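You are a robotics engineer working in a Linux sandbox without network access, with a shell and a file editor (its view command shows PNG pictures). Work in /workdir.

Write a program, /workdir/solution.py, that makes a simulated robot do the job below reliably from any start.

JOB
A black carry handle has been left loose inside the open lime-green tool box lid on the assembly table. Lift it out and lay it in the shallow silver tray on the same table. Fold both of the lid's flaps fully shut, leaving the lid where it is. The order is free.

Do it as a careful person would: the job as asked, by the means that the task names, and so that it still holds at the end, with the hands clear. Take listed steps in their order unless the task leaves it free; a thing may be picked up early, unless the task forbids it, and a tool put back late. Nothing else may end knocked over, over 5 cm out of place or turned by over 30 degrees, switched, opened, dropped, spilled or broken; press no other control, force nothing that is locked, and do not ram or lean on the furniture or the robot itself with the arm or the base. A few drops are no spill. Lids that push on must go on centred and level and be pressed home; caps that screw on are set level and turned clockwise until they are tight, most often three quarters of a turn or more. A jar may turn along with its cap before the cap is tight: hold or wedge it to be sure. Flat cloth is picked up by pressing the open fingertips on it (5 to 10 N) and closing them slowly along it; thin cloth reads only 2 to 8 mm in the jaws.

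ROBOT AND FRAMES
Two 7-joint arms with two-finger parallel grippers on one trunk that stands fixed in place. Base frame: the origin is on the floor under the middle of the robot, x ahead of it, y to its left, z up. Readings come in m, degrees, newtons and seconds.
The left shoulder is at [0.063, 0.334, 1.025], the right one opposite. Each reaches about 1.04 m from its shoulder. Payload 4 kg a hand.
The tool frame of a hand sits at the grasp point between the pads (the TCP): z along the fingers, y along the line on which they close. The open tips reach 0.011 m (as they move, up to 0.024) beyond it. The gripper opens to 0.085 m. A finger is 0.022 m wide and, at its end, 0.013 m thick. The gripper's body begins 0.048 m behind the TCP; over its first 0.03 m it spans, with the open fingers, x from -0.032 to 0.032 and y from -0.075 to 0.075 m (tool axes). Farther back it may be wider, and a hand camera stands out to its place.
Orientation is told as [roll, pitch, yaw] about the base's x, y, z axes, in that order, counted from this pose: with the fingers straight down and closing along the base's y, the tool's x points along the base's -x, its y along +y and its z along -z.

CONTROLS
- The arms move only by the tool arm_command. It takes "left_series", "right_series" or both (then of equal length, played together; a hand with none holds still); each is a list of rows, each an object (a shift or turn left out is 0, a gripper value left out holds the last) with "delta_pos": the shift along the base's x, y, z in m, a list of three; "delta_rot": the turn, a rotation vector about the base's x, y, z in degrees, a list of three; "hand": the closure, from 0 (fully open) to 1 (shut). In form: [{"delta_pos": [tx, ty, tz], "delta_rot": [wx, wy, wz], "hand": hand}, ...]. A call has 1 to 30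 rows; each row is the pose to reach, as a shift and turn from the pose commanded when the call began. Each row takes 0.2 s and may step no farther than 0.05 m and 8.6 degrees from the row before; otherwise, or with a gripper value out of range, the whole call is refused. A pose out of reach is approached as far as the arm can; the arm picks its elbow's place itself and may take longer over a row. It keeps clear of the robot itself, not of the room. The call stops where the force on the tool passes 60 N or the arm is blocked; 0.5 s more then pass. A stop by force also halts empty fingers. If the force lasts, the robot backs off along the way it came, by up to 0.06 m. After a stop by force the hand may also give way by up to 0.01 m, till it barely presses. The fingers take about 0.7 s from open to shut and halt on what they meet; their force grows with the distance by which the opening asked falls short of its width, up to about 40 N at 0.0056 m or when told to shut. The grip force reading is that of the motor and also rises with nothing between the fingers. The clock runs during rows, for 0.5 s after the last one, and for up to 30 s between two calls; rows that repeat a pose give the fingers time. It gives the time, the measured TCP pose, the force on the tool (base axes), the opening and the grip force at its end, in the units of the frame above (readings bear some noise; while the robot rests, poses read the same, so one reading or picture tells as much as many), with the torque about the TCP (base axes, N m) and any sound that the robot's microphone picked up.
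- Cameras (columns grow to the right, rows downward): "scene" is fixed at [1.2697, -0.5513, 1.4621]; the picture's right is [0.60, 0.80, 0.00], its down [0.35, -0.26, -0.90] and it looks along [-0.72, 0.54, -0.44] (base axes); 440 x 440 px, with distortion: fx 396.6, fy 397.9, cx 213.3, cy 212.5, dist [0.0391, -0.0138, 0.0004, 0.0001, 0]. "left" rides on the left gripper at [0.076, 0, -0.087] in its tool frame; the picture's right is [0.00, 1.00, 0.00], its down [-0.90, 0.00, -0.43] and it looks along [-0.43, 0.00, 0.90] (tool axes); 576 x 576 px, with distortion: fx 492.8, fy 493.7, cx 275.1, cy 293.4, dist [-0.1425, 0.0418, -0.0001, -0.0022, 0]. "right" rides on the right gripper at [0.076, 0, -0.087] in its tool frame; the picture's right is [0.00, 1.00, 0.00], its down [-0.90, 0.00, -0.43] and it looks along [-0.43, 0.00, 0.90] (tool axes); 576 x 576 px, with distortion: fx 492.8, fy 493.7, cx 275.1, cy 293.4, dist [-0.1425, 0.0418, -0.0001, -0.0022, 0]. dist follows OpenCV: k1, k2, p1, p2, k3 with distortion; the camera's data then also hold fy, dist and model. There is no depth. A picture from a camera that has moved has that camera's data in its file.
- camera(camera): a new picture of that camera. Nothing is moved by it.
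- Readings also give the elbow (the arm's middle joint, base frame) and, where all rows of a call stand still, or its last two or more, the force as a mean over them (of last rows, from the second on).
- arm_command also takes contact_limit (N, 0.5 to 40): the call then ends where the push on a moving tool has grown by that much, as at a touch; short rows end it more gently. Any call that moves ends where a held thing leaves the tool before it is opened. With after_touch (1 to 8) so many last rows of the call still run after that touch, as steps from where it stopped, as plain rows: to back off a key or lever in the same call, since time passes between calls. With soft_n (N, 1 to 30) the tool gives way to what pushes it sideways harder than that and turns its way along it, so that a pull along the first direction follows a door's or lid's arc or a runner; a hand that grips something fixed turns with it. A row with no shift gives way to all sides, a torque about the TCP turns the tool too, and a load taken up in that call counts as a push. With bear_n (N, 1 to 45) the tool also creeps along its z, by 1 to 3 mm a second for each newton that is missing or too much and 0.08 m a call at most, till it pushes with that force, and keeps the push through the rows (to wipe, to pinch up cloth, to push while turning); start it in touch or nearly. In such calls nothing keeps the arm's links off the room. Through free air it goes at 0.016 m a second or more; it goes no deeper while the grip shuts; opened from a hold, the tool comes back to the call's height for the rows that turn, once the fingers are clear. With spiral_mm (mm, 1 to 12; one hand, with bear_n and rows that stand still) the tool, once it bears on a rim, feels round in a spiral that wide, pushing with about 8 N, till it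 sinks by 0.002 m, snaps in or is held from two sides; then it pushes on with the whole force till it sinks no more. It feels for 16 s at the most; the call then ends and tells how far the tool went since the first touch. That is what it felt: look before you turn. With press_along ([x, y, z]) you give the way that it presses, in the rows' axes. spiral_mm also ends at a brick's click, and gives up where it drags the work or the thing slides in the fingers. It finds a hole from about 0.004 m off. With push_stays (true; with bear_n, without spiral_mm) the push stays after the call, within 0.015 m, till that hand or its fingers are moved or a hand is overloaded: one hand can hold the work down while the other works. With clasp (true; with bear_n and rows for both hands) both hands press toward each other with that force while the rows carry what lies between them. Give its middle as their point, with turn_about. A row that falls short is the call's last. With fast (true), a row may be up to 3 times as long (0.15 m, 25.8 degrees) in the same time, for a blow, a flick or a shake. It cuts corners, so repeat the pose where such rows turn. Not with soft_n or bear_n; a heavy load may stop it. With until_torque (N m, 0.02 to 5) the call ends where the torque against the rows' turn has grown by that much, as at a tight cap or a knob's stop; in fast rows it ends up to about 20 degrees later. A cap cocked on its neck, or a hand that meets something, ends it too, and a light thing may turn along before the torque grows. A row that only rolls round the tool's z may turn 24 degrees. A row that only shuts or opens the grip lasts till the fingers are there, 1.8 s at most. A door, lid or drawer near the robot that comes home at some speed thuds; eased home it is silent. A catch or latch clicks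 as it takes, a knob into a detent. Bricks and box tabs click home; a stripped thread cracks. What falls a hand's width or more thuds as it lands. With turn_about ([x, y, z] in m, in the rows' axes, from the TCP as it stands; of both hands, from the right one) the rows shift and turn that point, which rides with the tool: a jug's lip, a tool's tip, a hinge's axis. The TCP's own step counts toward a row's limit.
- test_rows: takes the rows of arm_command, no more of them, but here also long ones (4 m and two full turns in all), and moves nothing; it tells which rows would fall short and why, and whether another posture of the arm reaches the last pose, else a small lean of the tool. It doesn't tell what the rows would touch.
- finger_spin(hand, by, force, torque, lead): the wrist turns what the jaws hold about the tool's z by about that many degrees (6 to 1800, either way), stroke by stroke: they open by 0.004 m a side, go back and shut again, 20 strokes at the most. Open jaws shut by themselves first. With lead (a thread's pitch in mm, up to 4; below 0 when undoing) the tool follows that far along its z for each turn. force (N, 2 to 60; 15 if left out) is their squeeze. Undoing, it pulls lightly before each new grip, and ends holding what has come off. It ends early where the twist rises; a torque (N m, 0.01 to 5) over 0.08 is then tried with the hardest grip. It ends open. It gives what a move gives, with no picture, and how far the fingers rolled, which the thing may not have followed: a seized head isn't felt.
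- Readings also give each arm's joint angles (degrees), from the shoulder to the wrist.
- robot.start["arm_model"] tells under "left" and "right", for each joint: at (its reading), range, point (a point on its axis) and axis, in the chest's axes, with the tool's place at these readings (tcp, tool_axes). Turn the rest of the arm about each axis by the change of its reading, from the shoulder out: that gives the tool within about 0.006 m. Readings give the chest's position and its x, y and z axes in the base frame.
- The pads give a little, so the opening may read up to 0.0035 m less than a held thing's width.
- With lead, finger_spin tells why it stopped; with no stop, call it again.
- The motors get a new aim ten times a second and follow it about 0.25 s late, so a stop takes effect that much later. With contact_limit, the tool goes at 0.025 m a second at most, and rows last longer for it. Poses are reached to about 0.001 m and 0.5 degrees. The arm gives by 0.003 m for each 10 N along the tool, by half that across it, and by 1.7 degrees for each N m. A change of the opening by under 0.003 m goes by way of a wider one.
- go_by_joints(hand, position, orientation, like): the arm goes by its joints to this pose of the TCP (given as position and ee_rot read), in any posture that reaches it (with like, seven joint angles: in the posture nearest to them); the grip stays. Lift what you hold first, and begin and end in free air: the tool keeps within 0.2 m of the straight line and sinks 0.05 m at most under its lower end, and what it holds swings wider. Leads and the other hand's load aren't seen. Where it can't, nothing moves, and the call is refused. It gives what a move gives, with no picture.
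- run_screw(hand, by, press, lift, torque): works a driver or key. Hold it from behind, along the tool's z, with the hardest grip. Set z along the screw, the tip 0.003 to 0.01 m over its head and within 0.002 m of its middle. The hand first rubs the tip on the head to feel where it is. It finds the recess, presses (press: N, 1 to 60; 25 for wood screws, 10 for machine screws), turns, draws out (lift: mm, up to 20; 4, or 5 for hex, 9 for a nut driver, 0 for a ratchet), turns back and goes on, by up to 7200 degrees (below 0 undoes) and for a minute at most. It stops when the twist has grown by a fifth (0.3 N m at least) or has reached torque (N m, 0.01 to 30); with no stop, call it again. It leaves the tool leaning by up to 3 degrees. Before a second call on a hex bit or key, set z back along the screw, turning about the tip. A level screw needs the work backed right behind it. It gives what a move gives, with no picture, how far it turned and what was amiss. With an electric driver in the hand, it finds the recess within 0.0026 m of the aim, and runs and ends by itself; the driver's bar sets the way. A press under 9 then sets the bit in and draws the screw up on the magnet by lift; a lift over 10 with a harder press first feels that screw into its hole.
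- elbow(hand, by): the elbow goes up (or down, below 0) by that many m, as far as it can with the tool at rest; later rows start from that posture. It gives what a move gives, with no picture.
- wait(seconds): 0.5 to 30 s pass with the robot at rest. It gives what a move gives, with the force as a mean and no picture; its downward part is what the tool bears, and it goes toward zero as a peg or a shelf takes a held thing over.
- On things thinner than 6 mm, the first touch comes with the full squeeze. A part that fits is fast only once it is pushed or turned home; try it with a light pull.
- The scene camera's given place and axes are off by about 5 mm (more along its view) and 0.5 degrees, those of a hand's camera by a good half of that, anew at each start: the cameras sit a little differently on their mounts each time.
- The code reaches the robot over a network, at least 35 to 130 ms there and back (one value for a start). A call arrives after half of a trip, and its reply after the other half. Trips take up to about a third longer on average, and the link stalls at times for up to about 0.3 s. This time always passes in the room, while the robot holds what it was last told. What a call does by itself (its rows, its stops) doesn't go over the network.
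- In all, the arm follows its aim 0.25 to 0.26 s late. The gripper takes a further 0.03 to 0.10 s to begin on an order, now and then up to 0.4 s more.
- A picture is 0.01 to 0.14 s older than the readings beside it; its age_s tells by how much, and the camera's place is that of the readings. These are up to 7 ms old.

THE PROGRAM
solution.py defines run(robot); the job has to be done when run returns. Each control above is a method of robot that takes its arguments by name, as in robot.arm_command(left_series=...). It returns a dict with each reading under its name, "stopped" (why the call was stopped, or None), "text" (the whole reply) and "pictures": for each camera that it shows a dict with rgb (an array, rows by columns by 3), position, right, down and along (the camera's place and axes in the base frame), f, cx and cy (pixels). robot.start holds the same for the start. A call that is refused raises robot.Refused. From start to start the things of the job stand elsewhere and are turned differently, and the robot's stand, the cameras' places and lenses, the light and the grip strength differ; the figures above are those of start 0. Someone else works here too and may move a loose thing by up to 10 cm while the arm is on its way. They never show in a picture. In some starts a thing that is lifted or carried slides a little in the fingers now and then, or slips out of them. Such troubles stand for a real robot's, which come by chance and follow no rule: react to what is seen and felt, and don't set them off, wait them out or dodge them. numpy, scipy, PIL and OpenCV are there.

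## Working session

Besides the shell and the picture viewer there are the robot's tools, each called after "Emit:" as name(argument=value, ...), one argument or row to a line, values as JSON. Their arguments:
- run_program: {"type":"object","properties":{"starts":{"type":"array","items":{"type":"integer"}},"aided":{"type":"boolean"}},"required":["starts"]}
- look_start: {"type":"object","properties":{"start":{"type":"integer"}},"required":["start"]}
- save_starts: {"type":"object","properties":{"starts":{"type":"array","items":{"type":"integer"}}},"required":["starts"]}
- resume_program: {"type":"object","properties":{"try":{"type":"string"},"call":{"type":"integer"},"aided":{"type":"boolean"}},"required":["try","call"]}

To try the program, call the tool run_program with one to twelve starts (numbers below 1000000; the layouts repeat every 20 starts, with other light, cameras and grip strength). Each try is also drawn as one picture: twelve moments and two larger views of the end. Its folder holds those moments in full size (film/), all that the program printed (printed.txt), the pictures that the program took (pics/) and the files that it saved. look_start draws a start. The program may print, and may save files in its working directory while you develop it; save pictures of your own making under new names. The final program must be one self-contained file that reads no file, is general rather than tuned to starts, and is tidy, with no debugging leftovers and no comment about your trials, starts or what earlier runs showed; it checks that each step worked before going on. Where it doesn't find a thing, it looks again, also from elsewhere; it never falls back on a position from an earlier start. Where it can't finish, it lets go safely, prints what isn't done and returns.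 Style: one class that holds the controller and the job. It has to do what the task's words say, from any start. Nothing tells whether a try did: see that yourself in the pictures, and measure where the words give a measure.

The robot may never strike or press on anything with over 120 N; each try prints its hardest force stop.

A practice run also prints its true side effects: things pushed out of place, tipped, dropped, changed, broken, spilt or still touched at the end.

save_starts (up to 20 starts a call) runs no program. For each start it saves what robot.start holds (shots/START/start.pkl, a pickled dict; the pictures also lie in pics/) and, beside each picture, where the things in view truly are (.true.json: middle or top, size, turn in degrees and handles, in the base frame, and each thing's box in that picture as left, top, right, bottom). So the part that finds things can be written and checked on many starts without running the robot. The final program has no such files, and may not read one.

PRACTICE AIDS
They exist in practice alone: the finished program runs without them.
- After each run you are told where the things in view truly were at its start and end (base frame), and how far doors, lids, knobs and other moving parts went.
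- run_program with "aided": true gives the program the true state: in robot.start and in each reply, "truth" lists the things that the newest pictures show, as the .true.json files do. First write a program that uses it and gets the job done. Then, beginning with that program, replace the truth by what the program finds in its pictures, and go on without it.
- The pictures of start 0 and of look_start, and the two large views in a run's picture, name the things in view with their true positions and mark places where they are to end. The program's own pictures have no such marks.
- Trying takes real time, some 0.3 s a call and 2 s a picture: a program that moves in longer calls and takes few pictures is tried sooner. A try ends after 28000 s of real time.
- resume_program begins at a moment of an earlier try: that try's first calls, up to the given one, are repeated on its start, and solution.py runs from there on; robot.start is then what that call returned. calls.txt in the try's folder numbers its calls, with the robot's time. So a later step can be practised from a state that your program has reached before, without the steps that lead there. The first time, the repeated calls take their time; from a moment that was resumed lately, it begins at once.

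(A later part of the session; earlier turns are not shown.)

Emit:
run_program(
  starts=[138,139,140,141,142,143,144,145],
  aided=true,
)

```text
start 138: the program ran to its end; ended at 230 s after 91 calls; force stops 0; side effects: handle was dropped, not set down; picture: runs/062_start138/film.png
truly, at the start (base frame, m): carry handle middle [0.69, -0.205, 0.97], turned -90.0 degrees; weighing tray top [0.771, 0.363, 0.854], turned 20.0 degrees; left flap of lid number one middle [0.753, -0.155, 1.03], turned to 91.0 degrees (shut 0.0, open 98.0); right flap of lid number one middle [0.753, -0.403, 1.03], turned to 88.0 degrees (shut 0.0, open 98.0); left closing rod middle [0.598, -0.118, 0.981], turned to -0.0 degrees (shut 0.0, open 80.0); right closing rod middle [0.598, -0.443, 0.981], turned to -0.0 degrees (shut 0.0, open 80.0); right press ram middle [0.728, 0.214, 0.948], slid to 0.0 (shut 0.0, open 0.05); tool box lid number one middle [0.752, -0.279, 0.967], turned -90.0 degrees
truly, at the end (base frame, m): carry handle middle [0.774, 0.362, 0.875], turned -69.0 degrees; weighing tray top [0.771, 0.363, 0.854], turned 20.0 degrees; left flap of lid number one middle [0.753, -0.155, 1.03], turned to 91.0 degrees (shut 0.0, open 98.0); right flap of lid number one middle [0.753, -0.403, 1.03], turned to 88.0 degrees (shut 0.0, open 98.0); weighing tray middle [0.771, 0.363, 0.858], turned 20.0 degrees; right press ram middle [0.728, 0.214, 0.948], slid to 0.0 (shut 0.0, open 0.05); left press ram middle [0.745, 0.68, 0.95], slid to 0.0 (shut 0.0, open 0.05); right closing rod middle [0.598, -0.443, 0.981], turned to -0.0 degrees (shut 0.0, open 80.0); left closing rod middle [0.598, -0.118, 0.981], turned to -0.0 degrees (shut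 0.0, open 80.0); tool box lid number one middle [0.752, -0.279, 0.967], turned -90.0 degrees
truly, parts that move: left flap of lid number one turns from 0 (shut) to 98 (open) degrees: 91 at the start, 91 to 91 on the way, 91 at the end; right flap of lid number one turns from 0 (shut) to 98 (open) degrees: 88 at the start, 88 to 88 on the way, 88 at the end; left closing rod turns from 0 (shut) to 80 (open) degrees: -0 at the start, -0 to -0 on the way, -0 at the end; right closing rod turns from 0 (shut) to 80 (open) degrees: -0 at the start, -0 to -0 on the way, -0 at the end; right press ram slides from 0 (shut) to 50 (open) mm: 0 at the start, 0 to 0 on the way, 0 at the end; left press ram slides from 0 (shut) to 50 (open) mm: 0 at the start, 0 to 0 on the way, 0 at the end

start 139: the program ran to its end; ended at 454 s after 178 calls; force stops 0; side effects: handle was dropped, not set down; picture: runs/062_start139/film.png
truly, at the start (base frame, m): carry handle middle [0.59, -0.205, 0.97], turned -90.0 degrees; weighing tray top [0.593, 0.341, 0.854], turned -164.0 degrees; left flap of lid number one middle [0.653, -0.155, 1.03], turned to 91.0 degrees (shut 0.0, open 98.0); right flap of lid number one middle [0.653, -0.403, 1.03], turned to 88.0 degrees (shut 0.0, open 98.0); right closing rod middle [0.498, -0.443, 0.981], turned to -0.0 degrees (shut 0.0, open 80.0); left closing rod middle [0.498, -0.117, 0.981], turned to -0.0 degrees (shut 0.0, open 80.0); tool box lid number one middle [0.652, -0.279, 0.967], turned -90.0 degrees; right press ram middle [0.628, 0.214, 0.948], slid to 0.0 (shut 0.0, open 0.05)
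truly, at the end (base frame, m): carry handle middle [0.599, 0.339, 0.868], turned 106.0 degrees; weighing tray top [0.596, 0.339, 0.854], turned -164.0 degrees; left flap of lid number one middle [0.653, -0.152, 1.03], turned to 94.5 degrees (shut 0.0, open 98.0); right flap of lid number one middle [0.653, -0.403, 1.03], turned to 87.9 degrees (shut 0.0, open 98.0); weighing tray middle [0.596, 0.339, 0.858], turned -164.0 degrees; right press ram middle [0.628, 0.214, 0.948], slid to 0.0 (shut 0.0, open 0.05); right closing rod middle [0.498, -0.443, 0.981], turned to -0.0 degrees (shut 0.0, open 80.0); left closing rod middle [0.498, -0.117, 0.981], turned to -0.0 degrees (shut 0.0, open 80.0); tool box lid number one middle [0.652, -0.279, 0.967], turned -90.0 degrees
truly, parts that move: left flap of lid number one turns from 0 (shut) to 98 (open) degrees: 91 at the start, 91 to 94.5 on the way, 94.5 at the end; right flap of lid number one turns from 0 (shut) to 98 (open) degrees: 88 at the start, 87.9 to 88 on the way, 87.9 at the end; right closing rod turns from 0 (shut) to 80 (open) degrees: -0 at the start, -0 to -0 on the way, -0 at the end; left closing rod turns from 0 (shut) to 80 (open) degrees: -0 at the start, -0 to -0 on the way, -0 at the end; right press ram slides from 0 (shut) to 50 (open) mm: 0 at the start, 0 to 0 on the way, 0 at the end; left press ram slides from 0 (shut) to 50 (open) mm: 0 at the start, 0 to 0 on the way, 0 at the end

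start 140: the program ran to its end; ended at 844 s after 291 calls; force stops 0; side effects: handle was dropped, not set down; picture: runs/062_start140/film.png
truly, at the start (base frame, m): carry handle middle [0.64, -0.205, 0.97], turned -90.0 degrees; weighing tray top [0.624, 0.587, 0.854], turned -27.0 degrees; left flap of lid number one middle [0.703, -0.155, 1.03], turned to 91.0 degrees (shut 0.0, open 98.0); right flap of lid number one middle [0.703, -0.403, 1.03], turned to 88.0 degrees (shut 0.0, open 98.0); right closing rod middle [0.548, -0.443, 0.981], turned to -0.0 degrees (shut 0.0, open 80.0); left closing rod middle [0.548, -0.118, 0.981], turned to -0.0 degrees (shut 0.0, open 80.0); tool box lid number one middle [0.702, -0.279, 0.967], turned -90.0 degrees; right press ram middle [0.678, 0.214, 0.948], slid to 0.0 (shut 0.0, open 0.05)
truly, at the end (base frame, m): carry handle middle [0.626, 0.581, 0.868], turned 61.0 degrees; weighing tray top [0.627, 0.589, 0.854], turned -28.0 degrees; left flap of lid number one middle [0.703, -0.154, 1.03], turned to 92.8 degrees (shut 0.0, open 98.0); right flap of lid number one middle [0.703, -0.403, 1.03], turned to 88.0 degrees (shut 0.0, open 98.0); weighing tray middle [0.627, 0.589, 0.858], turned -28.0 degrees; left press ram middle [0.695, 0.68, 0.95], slid to 0.0 (shut 0.0, open 0.05); right press ram middle [0.678, 0.214, 0.948], slid to 0.0 (shut 0.0, open 0.05); right closing rod middle [0.548, -0.443, 0.981], turned to -0.0 degrees (shut 0.0, open 80.0); left closing rod middle [0.548, -0.118, 0.981], turned to -0.0 degrees (shut 0.0, open 80.0); tool box lid number one middle [0.702, -0.279, 0.967], turned -90.0 degrees
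truly, parts that move: left flap of lid number one turns from 0 (shut) to 98 (open) degrees: 91 at the start, 91 to 92.8 on the way, 92.8 at the end; right flap of lid number one turns from 0 (shut) to 98 (open) degrees: 88 at the start, 88 to 88 on the way, 88 at the end; right closing rod turns from 0 (shut) to 80 (open) degrees: -0 at the start, -0 to -0 on the way, -0 at the end; left closing rod turns from 0 (shut) to 80 (open) degrees: -0 at the start, -0 to -0 on the way, -0 at the end; right press ram slides from 0 (shut) to 50 (open) mm: 0 at the start, 0 to 0 on the way, 0 at the end; left press ram slides from 0 (shut) to 50 (open) mm: 0 at the start, 0 to 0 on the way, 0 at the end

start 141: the program ran to its end; ended at 614 s after 213 calls; force stops 0; side effects: handle was dropped, not set down; picture: runs/062_start141/film.png
truly, at the start (base frame, m): carry handle middle [0.632, -0.205, 0.97], turned -90.0 degrees; left flap of lid number one middle [0.695, -0.155, 1.03], turned to 91.0 degrees (shut 0.0, open 98.0); right flap of lid number one middle [0.695, -0.403, 1.03], turned to 88.0 degrees (shut 0.0, open 98.0); left closing rod middle [0.548, -0.117, 0.981], turned to -0.0 degrees (shut 0.0, open 80.0); right closing rod middle [0.548, -0.443, 0.981], turned to -0.0 degrees (shut 0.0, open 80.0); tool box lid number one middle [0.694, -0.279, 0.967], turned -90.0 degrees; right press ram middle [0.678, 0.214, 0.948], slid to 0.0 (shut 0.0, open 0.05)
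truly, at the end (base frame, m): carry handle middle [0.476, 0.461, 0.875], turned 114.0 degrees; weighing tray top [0.474, 0.46, 0.854], turned 24.0 degrees; left flap of lid number one middle [0.695, -0.154, 1.03], turned to 91.8 degrees (shut 0.0, open 98.0); right flap of lid number one middle [0.695, -0.403, 1.03], turned to 88.0 degrees (shut 0.0, open 98.0); weighing tray middle [0.474, 0.46, 0.858], turned 24.0 degrees; right press ram middle [0.678, 0.214, 0.948], slid to 0.0 (shut 0.0, open 0.05); right closing rod middle [0.548, -0.443, 0.981], turned to -0.0 degrees (shut 0.0, open 80.0); left closing rod middle [0.548, -0.117, 0.981], turned to -0.0 degrees (shut 0.0, open 80.0); left press ram middle [0.695, 0.68, 0.95], slid to 0.0 (shut 0.0, open 0.05); tool box lid number one middle [0.694, -0.279, 0.967], turned -90.0 degrees
truly, parts that move: left flap of lid number one turns from 0 (shut) to 98 (open) degrees: 91 at the start, 90.9 to 91.8 on the way, 91.8 at the end; right flap of lid number one turns from 0 (shut) to 98 (open) degrees: 88 at the start, 88 to 88 on the way, 88 at the end; left closing rod turns from 0 (shut) to 80 (open) degrees: -0 at the start, -0 to -0 on the way, -0 at the end; right closing rod turns from 0 (shut) to 80 (open) degrees: -0 at the start, -0 to -0 on the way, -0 at the end; right press ram slides from 0 (shut) to 50 (open) mm: 0 at the start, 0 to 0 on the way, 0 at the end; left press ram slides from 0 (shut) to 50 (open) mm: 0 at the start, 0 to 0 on the way, 0 at the end

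start 142: the program ran to its end; ended at 550 s after 193 calls; force stops 0; side effects: handle was dropped, not set down; picture: runs/062_start142/film.png
truly, at the start (base frame, m): carry handle middle [0.65, -0.155, 0.97], turned -90.0 degrees; weighing tray top [0.417, 0.401, 0.854], turned -164.0 degrees; left flap of lid number one middle [0.713, -0.105, 1.03], turned to 91.0 degrees (shut 0.0, open 98.0); right flap of lid number one middle [0.713, -0.353, 1.03], turned to 88.0 degrees (shut 0.0, open 98.0); left closing rod middle [0.548, -0.067, 0.981], turned to -0.0 degrees (shut 0.0, open 80.0); right closing rod middle [0.548, -0.393, 0.981], turned to -0.0 degrees (shut 0.0, open 80.0); right press ram middle [0.678, 0.264, 0.948], slid to 0.0 (shut 0.0, open 0.05)
truly, at the end (base frame, m): carry handle middle [0.415, 0.401, 0.868], turned 106.0 degrees; weighing tray top [0.417, 0.401, 0.854], turned -164.0 degrees; left flap of lid number one middle [0.713, -0.103, 1.03], turned to 93.6 degrees (shut 0.0, open 98.0); right flap of lid number one middle [0.713, -0.353, 1.03], turned to 88.0 degrees (shut 0.0, open 98.0); weighing tray middle [0.417, 0.401, 0.858], turned -164.0 degrees; right closing rod middle [0.548, -0.393, 0.981], turned to -0.0 degrees (shut 0.0, open 80.0); left closing rod middle [0.548, -0.068, 0.981], turned to 0.2 degrees (shut 0.0, open 80.0); right press ram middle [0.678, 0.264, 0.948], slid to 0.0 (shut 0.0, open 0.05); tool box lid number one middle [0.712, -0.229, 0.967], turned -90.0 degrees
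truly, parts that move: left flap of lid number one turns from 0 (shut) to 98 (open) degrees: 91 at the start, 91 to 93.6 on the way, 93.6 at the end; right flap of lid number one turns from 0 (shut) to 98 (open) degrees: 88 at the start, 88 to 88 on the way, 88 at the end; left closing rod turns from 0 (shut) to 80 (open) degrees: -0 at the start, -0 to 0.2 on the way, 0.2 at the end; right closing rod turns from 0 (shut) to 80 (open) degrees: -0 at the start, -0 to -0 on the way, -0 at the end; right press ram slides from 0 (shut) to 50 (open) mm: 0 at the start, 0 to 0 on the way, 0 at the end; left press ram slides from 0 (shut) to 50 (open) mm: 0 at the start, 0 to 0 on the way, 0 at the end

start 143: the program ran to its end; ended at 286 s after 121 calls; force stops 0; side effects: handle was dropped, not set down; picture: runs/062_start143/film.png
truly, at the start (base frame, m): carry handle middle [0.69, -0.255, 0.97], turned -90.0 degrees; left flap of lid number one middle [0.753, -0.205, 1.03], turned to 91.0 degrees (shut 0.0, open 98.0); right flap of lid number one middle [0.753, -0.453, 1.03], turned to 88.0 degrees (shut 0.0, open 98.0); left closing rod middle [0.598, -0.167, 0.981], turned to -0.0 degrees (shut 0.0, open 80.0); right closing rod middle [0.598, -0.493, 0.981], turned to -0.0 degrees (shut 0.0, open 80.0)
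truly, at the end (base frame, m): carry handle middle [0.794, 0.523, 0.868], turned -129.0 degrees; weighing tray top [0.796, 0.527, 0.854], turned 142.0 degrees; left flap of lid number one middle [0.753, -0.205, 1.03], turned to 91.0 degrees (shut 0.0, open 98.0); right flap of lid number one middle [0.753, -0.453, 1.03], turned to 88.0 degrees (shut 0.0, open 98.0); left press ram middle [0.745, 0.63, 0.95], slid to 0.0 (shut 0.0, open 0.05); weighing tray middle [0.796, 0.527, 0.858], turned 142.0 degrees; right press ram middle [0.728, 0.164, 0.948], slid to 0.0 (shut 0.0, open 0.05); left closing rod middle [0.598, -0.167, 0.981], turned to 0.0 degrees (shut 0.0, open 80.0); right closing rod middle [0.598, -0.493, 0.981], turned to -0.0 degrees (shut 0.0, open 80.0); tool box lid number one middle [0.752, -0.329, 0.967], turned -90.0 degrees
truly, parts that move: left flap of lid number one turns from 0 (shut) to 98 (open) degrees: 91 at the start, 91 to 91 on the way, 91 at the end; right flap of lid number one turns from 0 (shut) to 98 (open) degrees: 88 at the start, 88 to 88 on the way, 88 at the end; left closing rod turns from 0 (shut) to 80 (open) degrees: -0 at the start, -0 to -0 on the way, 0 at the end; right closing rod turns from 0 (shut) to 80 (open) degrees: -0 at the start, -0 to -0 on the way, -0 at the end; left press ram slides from 0 (shut) to 50 (open) mm: 0 at the start, 0 to 0 on the way, 0 at the end; right press ram slides from 0 (shut) to 50 (open) mm: 0 at the start, 0 to 0 on the way, 0 at the end

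start 144: the program ran to its end; ended at 835 s after 260 calls; force stops 0; side effects: handle was dropped, not set down; picture: runs/062_start144/film.png
truly, at the start (base frame, m): carry handle middle [0.69, -0.155, 0.97], turned -90.0 degrees; weighing tray top [0.593, 0.41, 0.854], turned -158.0 degrees; left flap of lid number one middle [0.753, -0.105, 1.03], turned to 91.0 degrees (shut 0.0, open 98.0); right flap of lid number one middle [0.753, -0.353, 1.03], turned to 88.0 degrees (shut 0.0, open 98.0); left closing rod middle [0.598, -0.067, 0.981], turned to -0.0 degrees (shut 0.0, open 80.0); right closing rod middle [0.598, -0.393, 0.981], turned to -0.0 degrees (shut 0.0, open 80.0)
truly, at the end (base frame, m): carry handle middle [0.682, 0.269, 1.044], turned -3.0 degrees; weighing tray top [0.593, 0.41, 0.854], turned -158.0 degrees; left flap of lid number one middle [0.753, -0.151, 0.986], turned to -0.0 degrees (shut 0.0, open 98.0); right flap of lid number one middle [0.753, -0.31, 0.986], turned to -0.0 degrees (shut 0.0, open 98.0); right closing rod middle [0.598, -0.393, 0.981], turned to -0.0 degrees (shut 0.0, open 80.0); tool box lid number one middle [0.752, -0.23, 0.967], turned -90.0 degrees; left closing rod middle [0.598, -0.067, 0.981], turned to -0.0 degrees (shut 0.0, open 80.0); weighing tray middle [0.593, 0.41, 0.858], turned -158.0 degrees
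truly, parts that move: left flap of lid number one turns from 0 (shut) to 98 (open) degrees: 91 at the start, -0 to 91 on the way, -0 at the end; right flap of lid number one turns from 0 (shut) to 98 (open) degrees: 88 at the start, -0 to 88 on the way, -0 at the end; left closing rod turns from 0 (shut) to 80 (open) degrees: -0 at the start, -0 to -0 on the way, -0 at the end; right closing rod turns from 0 (shut) to 80 (open) degrees: -0 at the start, -0 to -0 on the way, -0 at the end; left press ram slides from 0 (shut) to 50 (open) mm: 0 at the start, 0 to 0 on the way, 0 at the end; right press ram slides from 0 (shut) to 50 (open) mm: 0 at the start, 0 to 0 on the way, 0 at the end
Stopped: the handle is not to be seen.

start 145: the program ran to its end; ended at 276 s after 105 calls; force stops 0; side effects: handle was dropped, not set down; picture: runs/062_start145/film.png
truly, at the start (base frame, m): carry handle middle [0.69, -0.205, 0.97], turned -90.0 degrees; weighing tray top [0.672, 0.452, 0.854], turned -159.0 degrees; left flap of lid number one middle [0.753, -0.155, 1.03], turned to 91.0 degrees (shut 0.0, open 98.0); right flap of lid number one middle [0.753, -0.403, 1.03], turned to 88.0 degrees (shut 0.0, open 98.0); left closing rod middle [0.598, -0.117, 0.981], turned to -0.0 degrees (shut 0.0, open 80.0)
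truly, at the end (base frame, m): carry handle middle [0.671, 0.456, 0.875], turned -69.0 degrees; weighing tray top [0.672, 0.452, 0.854], turned -159.0 degrees; left flap of lid number one middle [0.753, -0.155, 1.03], turned to 91.0 degrees (shut 0.0, open 98.0); right flap of lid number one middle [0.753, -0.403, 1.03], turned to 88.0 degrees (shut 0.0, open 98.0); weighing tray middle [0.672, 0.452, 0.858], turned -159.0 degrees; right press ram middle [0.728, 0.214, 0.948], slid to 0.0 (shut 0.0, open 0.05); left press ram middle [0.745, 0.68, 0.95], slid to 0.0 (shut 0.0, open 0.05); right closing rod middle [0.598, -0.443, 0.981], turned to -0.0 degrees (shut 0.0, open 80.0); left closing rod middle [0.598, -0.117, 0.981], turned to -0.0 degrees (shut 0.0, open 80.0); tool box lid number one middle [0.752, -0.279, 0.967], turned -90.0 degrees
truly, parts that move: left flap of lid number one turns from 0 (shut) to 98 (open) degrees: 91 at the start, 91 to 91 on the way, 91 at the end; right flap of lid number one turns from 0 (shut) to 98 (open) degrees: 88 at the start, 88 to 88 on the way, 88 at the end; left closing rod turns from 0 (shut) to 80 (open) degrees: -0 at the start, -0 to -0 on the way, -0 at the end; right closing rod turns from 0 (shut) to 80 (open) degrees: -0 at the start, -0 to -0 on the way, -0 at the end; left press ram slides from 0 (shut) to 50 (open) mm: 0 at the start, 0 to 0 on the way, 0 at the end; right press ram slides from 0 (shut) to 50 (open) mm: 0 at the start, 0 to 0 on the way, 0 at the end
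```

```bash
cd /workdir; ./an 062
```

```text
138 Dr (-0.19,0.27,0.86) Dl (-0.32,0.64,0.87) (0.02,0.64,0.88) OK t=230.2  
139 doubt nopick#24 (-0.06,0.10,0.97) drag#43 (-0.06,0.07,0.97) Dr (-0.04,0.36,0.86) Dl (-0.14,0.30,0.86) Dl (-0.29,0.58,0.86) tow#132 (-0.28,0.68,0.86) Dl (-0.16,0.68,0.87) (-0.06,0.62,0.87) OK t=454.2  
140 SLIP (-0.05,0.08,0.96) Dr (-0.11,0.32,0.86) (-0.11,0.32,0.86) Dl (-0.11,0.29,0.87) doubt nopick#110 (-0.11,0.29,0.87) nopick#125 (-0.11,0.29,0.87) nopick#141 (-0.11,0.29,0.87) nopick#156 (-0.10,0.30,0.87) Dl (-0.21,0.58,0.86) Dl (-0.14,0.65,0.87) doubt nopick#211 (-0.08,0.68,0.87) SLIP (-0.10,0.69,0.87) SLIP (-0.15,0.73,0.86) SLIP (-0.15,0.72,0.86) Dl (-0.08,0.86,0.87) OK t=843.6  
141 doubt nopick#24 (-0.06,0.10,0.97) drag#43 (-0.06,0.07,0.97) Dr (-0.15,0.40,0.86) Dl (-0.16,0.38,0.86) Dl (-0.07,0.26,0.88) Dl (-0.13,0.31,0.86) SLIP (-0.21,0.30,0.86) Dl (-0.14,0.31,0.87) SLIP Dl (-0.06,0.30,0.87) (-0.22,0.74,0.88) OK t=613.8  
142 Dr (-0.17,0.22,0.87) Dl (-0.09,0.37,0.86) Dl (-0.04,0.39,0.87) Dl (-0.13,0.34,0.87) Dl (-0.24,0.33,0.86) Dl (-0.16,0.31,0.86) SLIP (-0.16,0.31,0.86) (-0.30,0.63,0.87) OK t=550.2  
143 Dr (-0.17,0.28,0.86) Dl (-0.22,0.47,1.03) Dl (-0.21,0.68,0.86) Dl (-0.10,0.78,0.86) (0.04,0.85,0.87) OK t=285.8  
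144 Dr (-0.09,0.46,0.86) drag#66 posture#69 (-0.10,0.47,0.86) drag#84 (-0.13,0.48,0.86) drag#99 posture#102 (-0.11,0.47,0.86) (-0.11,0.47,0.86) drag#159 posture#162 (-0.10,0.47,0.86) drag#183 (-0.11,0.36,0.86) Dl FAIL t=834.7  Stopped: the handle is not to be seen.
145 Dr (-0.16,0.41,0.87) Dl (-0.18,0.56,0.87) Dl posture#98 (-0.08,0.74,0.88) OK t=275.6  
```

```bash
cd /workdir; ls; ls dev; wc -l dev/job.py; sed -n 1,330p dev/job.py
```

```text
__pycache__
an
base.py
dev
ex1.py
ex10.py
ex11.py
ex12.py
ex2.py
ex3.py
ex4.py
ex5.py
ex6.py
ex7.py
ex8.py
ex9.py
geo.py
lg
mont.py
pics
runs
shots
solution.py
start0
truth.py
v
b1.py
b10.py
b11.py
b12.py
b13.py
b14.py
b2.py
b3.py
b4.py
b5.py
b6.py
b7.py
b8.py
b9.py
core.py
ctx.py
dbg.py
dg.py
drop.py
e.py
e1.py
e43.py
e44.py
e45.py
e46.py
e47.py
e48.py
e49.py
e50.py
e51.py
e52.py
e53.py
e55.py
e56.py
ed.py
f1.txt
f2.txt
fake.py
job.py
job_016.py
job_022.py
job_031.py
job_042.py
job_043.py
job_044.py
job_051.py
job_058.py
lidset.py
mk.sh
old.py
sheet.py
slips.py
t1.py
t10.py
t11.py
t12.py
t13.py
t2.py
t20.py
t21.py
t22.py
t23.py
t24.py
t25.py
t26.py
t27.py
t28.py
t29.py
t3.py
t30.py
t31.py
t32.py
t33.py
t34.out
t34.py
t35.py
t36.py
t37.py
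t38.py
t39.py
t4.py
t40.py
t41.py
t42.out
t42.py
t43.py
t44.py
t45.py
t46.py
t47.py
t5.py
t53.py
t54.py
t6.py
t7.py
t8.py
t9.py
trays.json
viz.py
1264 dev/job.py
"""Lay the carry handle from the tool box lid in the tray, then fold the lid's flaps shut.

The lid, the handle and the tray are found by fitting their outlines to pictures of the hand
cameras. Grasps and paths are chosen for their clearance from a box model of the work station,
which is anchored to the lid. What one hand cannot bring to the tray, it lays on the table for
the other. Lengths are in metres, angles in degrees, and poses are 4 x 4 matrices.
"""
import functools
import itertools

import cv2
import numpy as np
from scipy.optimize import minimize
from scipy.spatial.distance import cdist
from scipy.spatial.transform import Rotation

X, Y, Z = np.eye(3)

# The robot.
FINGERS_DOWN = np.diag([-1.0, 1.0, -1.0])
CAMERA_OUTWARD = np.diag([1.0, -1.0, -1.0])
LOOKING_DOWN = np.transpose([-Y, -X, -Z])
SHOULDERS = {'left': (0.063, 0.334, 1.025), 'right': (0.063, -0.334, 1.025)}
UPPER_ARM, FOREARM, WRIST = 0.42, 0.314, 0.3095
ELBOW_UP = [0, 15, 0, 70, 0, 80, 0]
PARKING = {'left': (0.45, 0.42, 1.27, 0, -25, 0), 'right': (0.47, -0.30, 1.27, 0, -30, 0)}
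FULL_OPEN = 0.085
PAD_PROFILE = [(0.011, -0.0265), (0.011, 0.006), (0.0103, 0.0085), (0.0085, 0.0103), (0.006, 0.011)]
PADS = [np.array([(sign * x, side * y, z) for x, z in PAD_PROFILE for sign in (-1, 1) for y in (0.0427, 0.0495)])
        for side in (-1, 1)]
FOCAL, IMAGE_SIZE = 480.0, 640

# The station, as boxes (x0, x1, y0, y1, z0, z1) in a frame on the floor under the lid's middle.
TABLE_TOP, TABLE_EDGE = 0.85, -0.45
HINGE_Y, HINGE_Z, TAB_RADIUS, SHUT_FLAP_TOP = 0.124, 0.986, 0.101, 0.992
DIVIDER_Y, DIVIDER_TOP = 0.0325, 0.981
LID_BOXES = [
    (-0.209, 0.209, -0.125, 0.125, 0.940, 0.949),  # floor
    (-0.209, 0.209, -0.034, 0.034, 0.940, 0.955),  # floor of the middle channel
    (-0.209, -0.183, -0.125, 0.125, 0.945, 0.989), (0.183, 0.209, -0.125, 0.125, 0.945, 0.989),  # end rims
]
LID_BOXES_EITHER_SIDE = [
    (-0.183, 0.183, 0.119, 0.130, 0.945, 0.986),  # side wall
    (-0.183, 0.183, 0.031, 0.034, 0.945, DIVIDER_TOP),  # divider
    (0.057, 0.061, 0.034, 0.118, 0.945, 0.974),  # cross wall
    (-0.096, -0.076, 0.014, 0.031, 0.945, 0.966), (0.076, 0.096, 0.014, 0.031, 0.945, 0.966),  # clips
]
FLAP_BOXES = [(-0.18, 0.18, 0, 0.09, -0.002, 0.007), (-0.021, 0.021, 0.08, TAB_RADIUS, 0, 0.007)]
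STATION_BOXES = [
    (TABLE_EDGE, 0.295, -0.314, 1.40, 0.75, TABLE_TOP),
    (-0.29, 0.29, -0.20, 0.197, 0.85, 0.878),  # fixture's base plate
    (-0.227, 0.227, -0.148, 0.148, 0.878, 0.945),  # nest
    (-0.011, 0.24, 0.194, 0.278, 0.85, 0.882), (0.04, 0.065, 0.255, 0.43, 0.87, 0.96),  # sensor bracket
    (0.215, 0.245, 0.155, 0.185, 0.878, 1.015),  # sensor post
    (-0.395, -0.36, 0.28, 0.325, 0.85, 0.895), (-0.345, -0.315, 0.32, 0.37, 0.85, 0.90),  # fittings
    (-0.358, -0.276, 0.377, 0.532, 0.85, 0.995), (0.14, 0.25, 0.41, 0.584, 0.85, 1.03),  # near press: columns
    (-0.405, -0.278, 0.357, 0.55, 0.85, 0.862), (-0.36, -0.243, 0.366, 0.542, 0.995, 1.03),  # foot, cap
    (-0.243, 0.14, 0.406, 0.502, 0.995, 1.03), (-0.137, 0.094, 0.44, 0.558, 0.995, 1.03),  # beam
    (-0.12, 0.095, 0.44, 0.55, 0.922, 0.995), (-0.065, 0.02, 0.45, 0.535, 1.03, 1.135),  # ram, cylinder
    (-0.125, 0.085, 0.475, 0.505, 1.03, 1.116), (-0.05, 0.02, 0.39, 0.45, 1.03, 1.12),  # guides, valves
    (-0.13, -0.11, 0.49, 0.515, 0.85, 0.93),  # spring pin
    (-0.36, -0.25, 0.93, 1.10, 0.85, 1.03), (0.13, 0.25, 0.93, 1.10, 0.85, 1.03),  # far press: columns
    (-0.25, 0.13, 0.955, 1.05, 0.995, 1.03), (-0.137, 0.111, 0.892, 1.01, 0.995, 1.03),  # beam
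    (-0.125, 0.11, 0.915, 1.01, 0.922, 0.995), (-0.05, 0.035, 0.915, 1.00, 1.03, 1.135),  # ram, cylinder
    (-0.115, 0.10, 0.94, 0.97, 1.03, 1.116),  # guides
]
STATION_BOXES_EITHER_SIDE = [
    (-0.265, 0.16, 0.163, 0.185, 0.972, 0.998), (-0.275, -0.26, 0.09, 0.20, 0.91, 1.02),  # closing rod, its disc
    (-0.39, -0.283, 0.04, 0.205, 0.85, 0.975), (-0.39, -0.283, 0.205, 0.235, 0.85, 0.93),  # its drive
    (0.15, 0.175, 0.165, 0.205, 0.878, 1.015),  # sensor post
]
LID_PLAY = 0.012
PRESS_LINES = (0.49, 0.97)
HANDOVER_SPOTS = list(itertools.product((-0.16, -0.19, -0.13), (0.31, 0.295, 0.325)))
TRAY_SEARCH = [(-0.15, 0.745), (-0.30, 0.75), (0.02, 0.74), (-0.20, 0.95), (-0.20, 0.32)]
HANDLE_SEARCH = [(-0.06, 0.07), (-0.16, 0.28), (-0.15, 0.74), (-0.06, -0.07), (0.10, 0.07), (-0.05, 0.22),
                 (-0.30, 0.20), (0.10, 0.32), (-0.22, 0.48), (-0.32, 0.66), (0.05, 0.70), (-0.06, -0.22)]

# The tray.
TRAY_HALF, TRAY_FLOOR, TRAY_RIM = (0.112, 0.057), 0.854, 0.866

# The handle: x along the bar, z from the feet to the bar.
BAR_SECTION = [(0.0117, 0.007), (0.0117, 0.0166), (0.009, 0.0193), (0.009, 0.0042)]
LEG_PROFILE = [(0.0617, 0.005), (0.073, -0.021), (0.090, -0.021), (0.0937, -0.0173), (0.084, 0.0114), (0.075, 0.0163)]
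HANDLE_PARTS = (
    [np.array([(x, side * y, z) for x in (-0.0707, 0.0707) for side in (-1, 1) for y, z in BAR_SECTION])]
    + [np.array([(end * x, y, z) for x, z in LEG_PROFILE for y in (-0.0105, 0.0105)]) for end in (-1, 1)])
HANDLE_BOXES = [(-0.084, 0.084, -0.0132, 0.0132, 0.005, 0.021),
                (-0.094, -0.066, -0.0135, 0.0135, -0.021, 0.012), (0.066, 0.094, -0.0135, 0.0135, -0.021, 0.012)]
HANDLE_POINTS = np.array([point for box in HANDLE_BOXES for point in itertools.product(box[:2], box[2:4], box[4:])])
BAR_MIDDLE = np.array([0, 0, 0.0135])
# Places to grip it: middle, half section (two vectors), cost, and whether it has to lie on its back for that.
GRIP_SITES = [((x, 0, 0.0135), (0.0132 * Y, 0.0075 * Z), 50 * abs(x), False) for x in (0, -0.03, 0.03)]
for _end in (-1, 1):
    _along, _across = np.array([(_end * 0.375, 0, -0.927), (_end * 0.927, 0, 0.375)]) * 0.0105
    GRIP_SITES += [((_end * 0.079, 0, -0.011), (0.0105 * Y, _across), 5, False),
                   ((_end * 0.079, 0, -0.011), (_across, _along), 5, True),
                   ((_end * 0.081, 0, -0.011), (0.0135 * Y, 0.01 * Z), 7, True)]
# How far the fingertips may reach over it. The deeper, the farther it can slide without falling.
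GRIP_DEPTHS, DEPTH_COSTS = (0.006, 0.009, 0.013, 0.018, 0.022, 0.027, 0.033), (10, 7.2, 5.2, 3.2, 1.8, 0.7, 0)
# Places to drag it by, each with the range of its z axis's upward part in which that place is uppermost.
DRAG_SITES = [((x, 0, 0.0135), -1, 1) for x in (0, -0.035, 0.035)] + [((x, 0, 0.0135), -0.5, 1) for x in (-0.065, 0.065)]
DRAG_SITES += [((x, 0, -0.0135), -1, 0.5) for x in (-0.081, 0.081)]
# Level shifts, along and across the bar, that may bring it into the open.
SHIFTS = np.array([(length * np.cos(angle), length * np.sin(angle), 0)
                   for length in (0.008, 0.014, 0.024, 0.038, 0.07, 0.11) for angle in np.radians(range(0, 360, 45))])
STANDOFF = 0.05


def frame(position=(0, 0, 0), axes=np.eye(3)):
    position, axes = np.asarray(position, float), np.asarray(axes, float)
    result = np.zeros(np.broadcast_shapes(position.shape[:-1], axes.shape[:-2]) + (4, 4))
    result[..., :3, :3], result[..., :3, 3], result[..., 3, 3] = axes, position, 1
    return result


def turn(axis, degrees=1.0):
    vector = np.asarray(axis, float) * np.radians(degrees)[..., None]
    return Rotation.from_rotvec(vector.reshape(-1, 3)).as_matrix().reshape(vector.shape + (3,))


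def placed(pose, points):
    return np.asarray(points, float) @ pose[..., :3, :3].swapaxes(-1, -2) + pose[..., None, :3, 3]


def unit(vectors):
    return vectors / np.maximum(np.linalg.norm(vectors, axis=-1, keepdims=True), 1e-9)


def angle_between(a, b):
    return np.degrees(np.arccos(np.clip((unit(a) * unit(b)).sum(axis=-1), -1, 1)))


def heading(pose):
    return np.degrees(np.arctan2(pose[1, 0], pose[0, 0]))


def grid(*ranges):
    """Every combination of the given values, one flat array for each."""
    return [values.ravel() for values in np.meshgrid(*ranges, indexing='ij')]


def coordinates(tool):
    """A tool pose as position, yaw, pitch and roll. Lines in these never pass the wrist's stop."""
    return np.r_[tool[:3, 3], Rotation.from_matrix(tool[:3, :3] @ CAMERA_OUTWARD).as_euler('zyx', degrees=True)]


def tool_at(values):
    values = np.asarray(values, float)
    return frame(values[..., :3], Rotation.from_euler('zyx', values[..., 3:], degrees=True).as_matrix() @ CAMERA_OUTWARD)


def line_through(points, step):
    """Evenly spaced coordinates along the given ones, and the length; a degree counts as 5 mm."""
    points = np.array(points, float)
    moves = np.diff(points, axis=0)
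    along = np.r_[0, np.cumsum(np.maximum(np.linalg.norm(moves[:, :3], axis=1), 0.005 * np.abs(moves[:, 3:]).sum(axis=1)))]
    stations = np.linspace(0, along[-1], int(along[-1] / step) + 2)
    return np.transpose([np.interp(stations, along, column) for column in points.T]), along[-1]


def corners(box):
    return np.array(list(itertools.product(box[0:2], box[2:4], box[4:6])), float)


def mirrored(boxes):
    return list(boxes) + [(x0, x1, -y1, -y0, z0, z1) for x0, x1, y0, y1, z0, z1 in boxes]


def solids(pose, boxes):
    """Boxes given in the frame of a pose, as their own middle poses and half sizes."""
    boxes = np.asarray(boxes, float)
    poses = pose[..., None, :, :] @ frame((boxes[..., 1::2] + boxes[..., 0::2]) / 2)
    return poses, np.broadcast_to((boxes[..., 1::2] - boxes[..., 0::2]) / 2, poses.shape[:-2] + (3,))


def joined(groups):
    return np.concatenate([g[0] for g in groups], axis=-3), np.concatenate([g[1] for g in groups], axis=-2)


def least_gap(moving, fixed, far):
    """For each set of moving solids its distance from the fixed ones (by separating axes), up to far."""
    (poses, halves), (fixed_poses, fixed_halves) = moving, fixed
    gaps, radii = np.full(len(poses), far), np.linalg.norm(halves, axis=-1)
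    for fixed_pose, fixed_half in zip(fixed_poses, fixed_halves):
        middles = (poses[..., :3, 3] - fixed_pose[:3, 3]) @ fixed_pose[:3, :3]
        rough = np.linalg.norm(np.maximum(np.abs(middles) - fixed_half, 0), axis=-1) - radii
        near = np.nonzero(rough < far)
        if not len(near[0]):
            continue
        own = poses[near][:, :3, :3].swapaxes(1, 2) @ fixed_pose[:3, :3]
        crossed = np.cross(own[:, :, None], np.eye(3)).reshape(-1, 9, 3)
        axes = unit(np.concatenate([own, np.broadcast_to(np.eye(3), own.shape), crossed + 1e-6], axis=1))
        apart = (np.abs(axes @ middles[near][..., None]) - np.abs(axes @ own.swapaxes(1, 2)) @ halves[near][..., None])
        np.minimum.at(gaps, near[0], (apart[..., 0] - np.abs(axes) @ fixed_half).max(axis=1))
    return gaps


def cheapest(costs, extra_cost, batch):
    """Index and total of the cheapest candidate. The dear, never negative extra cost is worked out only as needed."""
    best, total, order = None, np.inf, np.argsort(costs)
    for start in range(0, len(order), batch):
        chosen = order[start:start + batch]
        chosen = chosen[costs[chosen] < total]
        if not len(chosen):
            break
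        totals = costs[chosen] + extra_cost(chosen)
        if totals.min() < total:
            best, total = chosen[np.argmin(totals)], totals.min()
    return best, total


def tightness(gaps, wanted):
    """The cost of a gap that is narrower than wanted; without a gap it is infinite."""
    return np.where(gaps > 0, 8 * np.maximum(1 - gaps / wanted, 0) ** 2, np.inf)


def fingertip(width):
    """How far the fingertips reach beyond the TCP at an opening."""
    return np.sqrt(0.05715 ** 2 - (np.asarray(width) / 2 - 0.0049) ** 2) - 0.032


def gripper_boxes(width):
    """The hand in its tool frame: fingers, knuckles and links first, then body, camera and wrist."""
    half = np.asarray(width, float) / 2
    knuckle = np.interp(2 * half, [0, 0.028, 0.04, 0.07, 0.085], [-0.0025, -0.0085, -0.0126, -0.0265, -0.039])
    boxes = mirrored([(-0.011, 0.011, half, half + 0.0135, -0.04, fingertip(width)),
                      (-0.014, 0.014, half + 0.026, half + 0.032, knuckle - 0.02, knuckle),
                      (-0.014, 0.014, half + 0.026, half + 0.0375, knuckle - 0.02, knuckle - 0.006)])
    boxes += [(-0.0195, 0.0195, -half - 0.028, half + 0.028, -0.08, np.minimum(-0.019, knuckle - 0.006)),
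              (-0.032, 0.032, -0.04, 0.04, -0.08, -0.048), (-0.052, 0.052, -0.052, 0.052, -0.17, -0.079),
              (0.04, 0.10, -0.035, 0.035, -0.125, -0.068), (0, 0.076, -0.057, 0.057, -0.175, -0.125),
              (-0.045, 0.045, -0.045, 0.045, -0.29, -0.17), (-0.06, 0.06, -0.06, 0.06, -0.37, -0.29)]
    return np.stack([np.stack(np.broadcast_arrays(half, *box)[1:], axis=-1) for box in boxes], axis=-2)


def strain(hand, tools):
    """How far poses lie beyond the arm's comfortable reach, bend and twist; below zero within them."""
    fingers = tools[..., :3, 2]
    wrist = tools[..., :3, 3] - WRIST * fingers - SHOULDERS[hand]
    span, outward = np.linalg.norm(wrist, axis=-1, keepdims=True), unit(wrist)
    to_elbow = (UPPER_ARM ** 2 - FOREARM ** 2 + span ** 2) / (2 * span)
    rise = np.sqrt(np.maximum(UPPER_ARM ** 2 - to_elbow ** 2, 0))
    forearm = wrist - to_elbow * outward - rise * unit(Z - outward * outward[..., 2:])
    across = forearm - fingers * (forearm * fingers).sum(axis=-1, keepdims=True)
    return np.max([(span[..., 0] - 0.712) / 0.1, (0.3 - span[..., 0]) / 0.1, (angle_between(forearm, fingers) - 111) / 50,
                   (angle_between(across, tools[..., :3, 0]) - 135) / 50, (angle_between(fingers, -Z) - 58) / 50,
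                   (angle_between(tools[..., :3, 0] * (1, 1, 0), X) - 150) / 50], axis=0)


def strain_cost(hand, tools):
    strains = strain(hand, tools)
    return np.where(strains > 0, np.inf, 5 * np.maximum(strains + 0.15, 0))


def flap_frame(side, angle):
    """The frame of a flap: x along its hinge, y toward its tab, z out of its outer face."""
    return frame((0, side * HINGE_Y, HINGE_Z), turn(X, -side * angle) @ np.diag([-side, -side, 1]))


def lid_parts(values):
    """The lid as convex parts, from its x, y, yaw and the angles of its left and right flap."""
    parts = [corners((-0.2075, 0.2075, -0.125, 0.125, 0.95, 0.988)), corners((-0.18, 0.18, -0.1285, 0.1285, 0.95, 0.984))]
    for side, angle in ((1, values[3]), (-1, values[4])):
        profile = ((-0.176, 0), (0.176, 0), (0.176, 0.088), (-0.155, 0.088), (-0.176, 0.067))
        plate = [(-side * x, y, z) for x, y in profile for z in (-0.002, 0.0055)]
        parts += [placed(flap_frame(side, angle), part) for part in (plate, corners((-0.02, 0.02, 0.08, 0.099, 0.002, 0.006)))]
    return [placed(frame((values[0], values[1], 0), turn(Z, values[2])), part) for part in parts]


def resting(spots, roll, pitch=0.0):
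    """Poses of the handle that touch the given poses of a floor, rolled about the bar and tilted."""
    axes = turn(Y, pitch) @ turn(X, roll)
    return spots @ frame(-(axes[..., 2, :] @ HANDLE_POINTS.T).min(axis=-1)[..., None] * Z, axes)


def same_place(earlier, handle):
    """Whether two sightings show the handle's ends at the same places."""
    ends = np.outer((-0.08, 0.08), X)
    return earlier is not None and cdist(placed(earlier, ends), placed(handle, ends)).min(axis=1).max() < 0.007


def project(view, points):
    local = (np.asarray(points) - view['camera'][:3, 3]) @ view['camera'][:3, :3]
    return FOCAL * local[..., :2] / np.maximum(local[..., 2:], 0.01) + IMAGE_SIZE / 2


def on_plane(view, pixel, height):
    ray = view['camera'][:3, :3] @ np.r_[(np.asarray(pixel) - IMAGE_SIZE / 2) / FOCAL, 1]
    return view['camera'][:3, 3] + ray * (height - view['camera'][2, 3]) / ray[2]


def sample(image, pixels):
    pixels = np.asarray(pixels, np.float32)
    if not pixels.size:
        return np.zeros(pixels.shape[:-1], np.float32)
    return cv2.remap(image, pixels[..., 0], pixels[..., 1], cv2.INTER_LINEAR)


def silhouette(view, parts):
    mask = np.zeros((IMAGE_SIZE, IMAGE_SIZE), np.uint8)
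    for part in parts:
        cv2.fillConvexPoly(mask, cv2.convexHull(np.int32(project(view, part) * 16)), 1, shift=4)
    return mask.astype(np.float32)


def hidden(eyes, points, screens):
    """Whether the lines of sight to the points pass through one of the solids."""
    poses, halves = screens
    eyes, points = np.broadcast_arrays(eyes, points + 0.006 * unit(eyes - points))
    start, end = (placed(np.linalg.inv(poses), p) for p in (eyes, points))
    with np.errstate(divide='ignore', invalid='ignore'):
        low, high = np.sort([(sign * halves[:, None] - start) / (end - start) for sign in (-1, 1)], axis=0)
    return (np.maximum(low.max(axis=-1), 0) < np.minimum(high.min(axis=-1), 1)).any(axis=0)


def outline(view, parts, screens):
    """Visible points on the outline of convex parts, as weights of their vertices, and outward normals."""
    vertices = np.vstack(parts)
    flat, pick = project(view, vertices), np.eye(len(vertices))
    weights, normals, start = [], [], 0
    for part in parts:
        hull = start + cv2.convexHull(np.float32(flat[start:start + len(part)]), returnPoints=False)[:, 0]
        start += len(part)
        for a, b in zip(hull, np.roll(hull, -1)):
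            run = flat[b] - flat[a]
            count = min(round(np.hypot(*run) / 4), 150)
            share = (np.arange(count)[:, None] + 0.5) / max(count, 1)
            weights.append(pick[a] * (1 - share) + pick[b] * share)
            normals += [(run[1], -run[0])] * count
```

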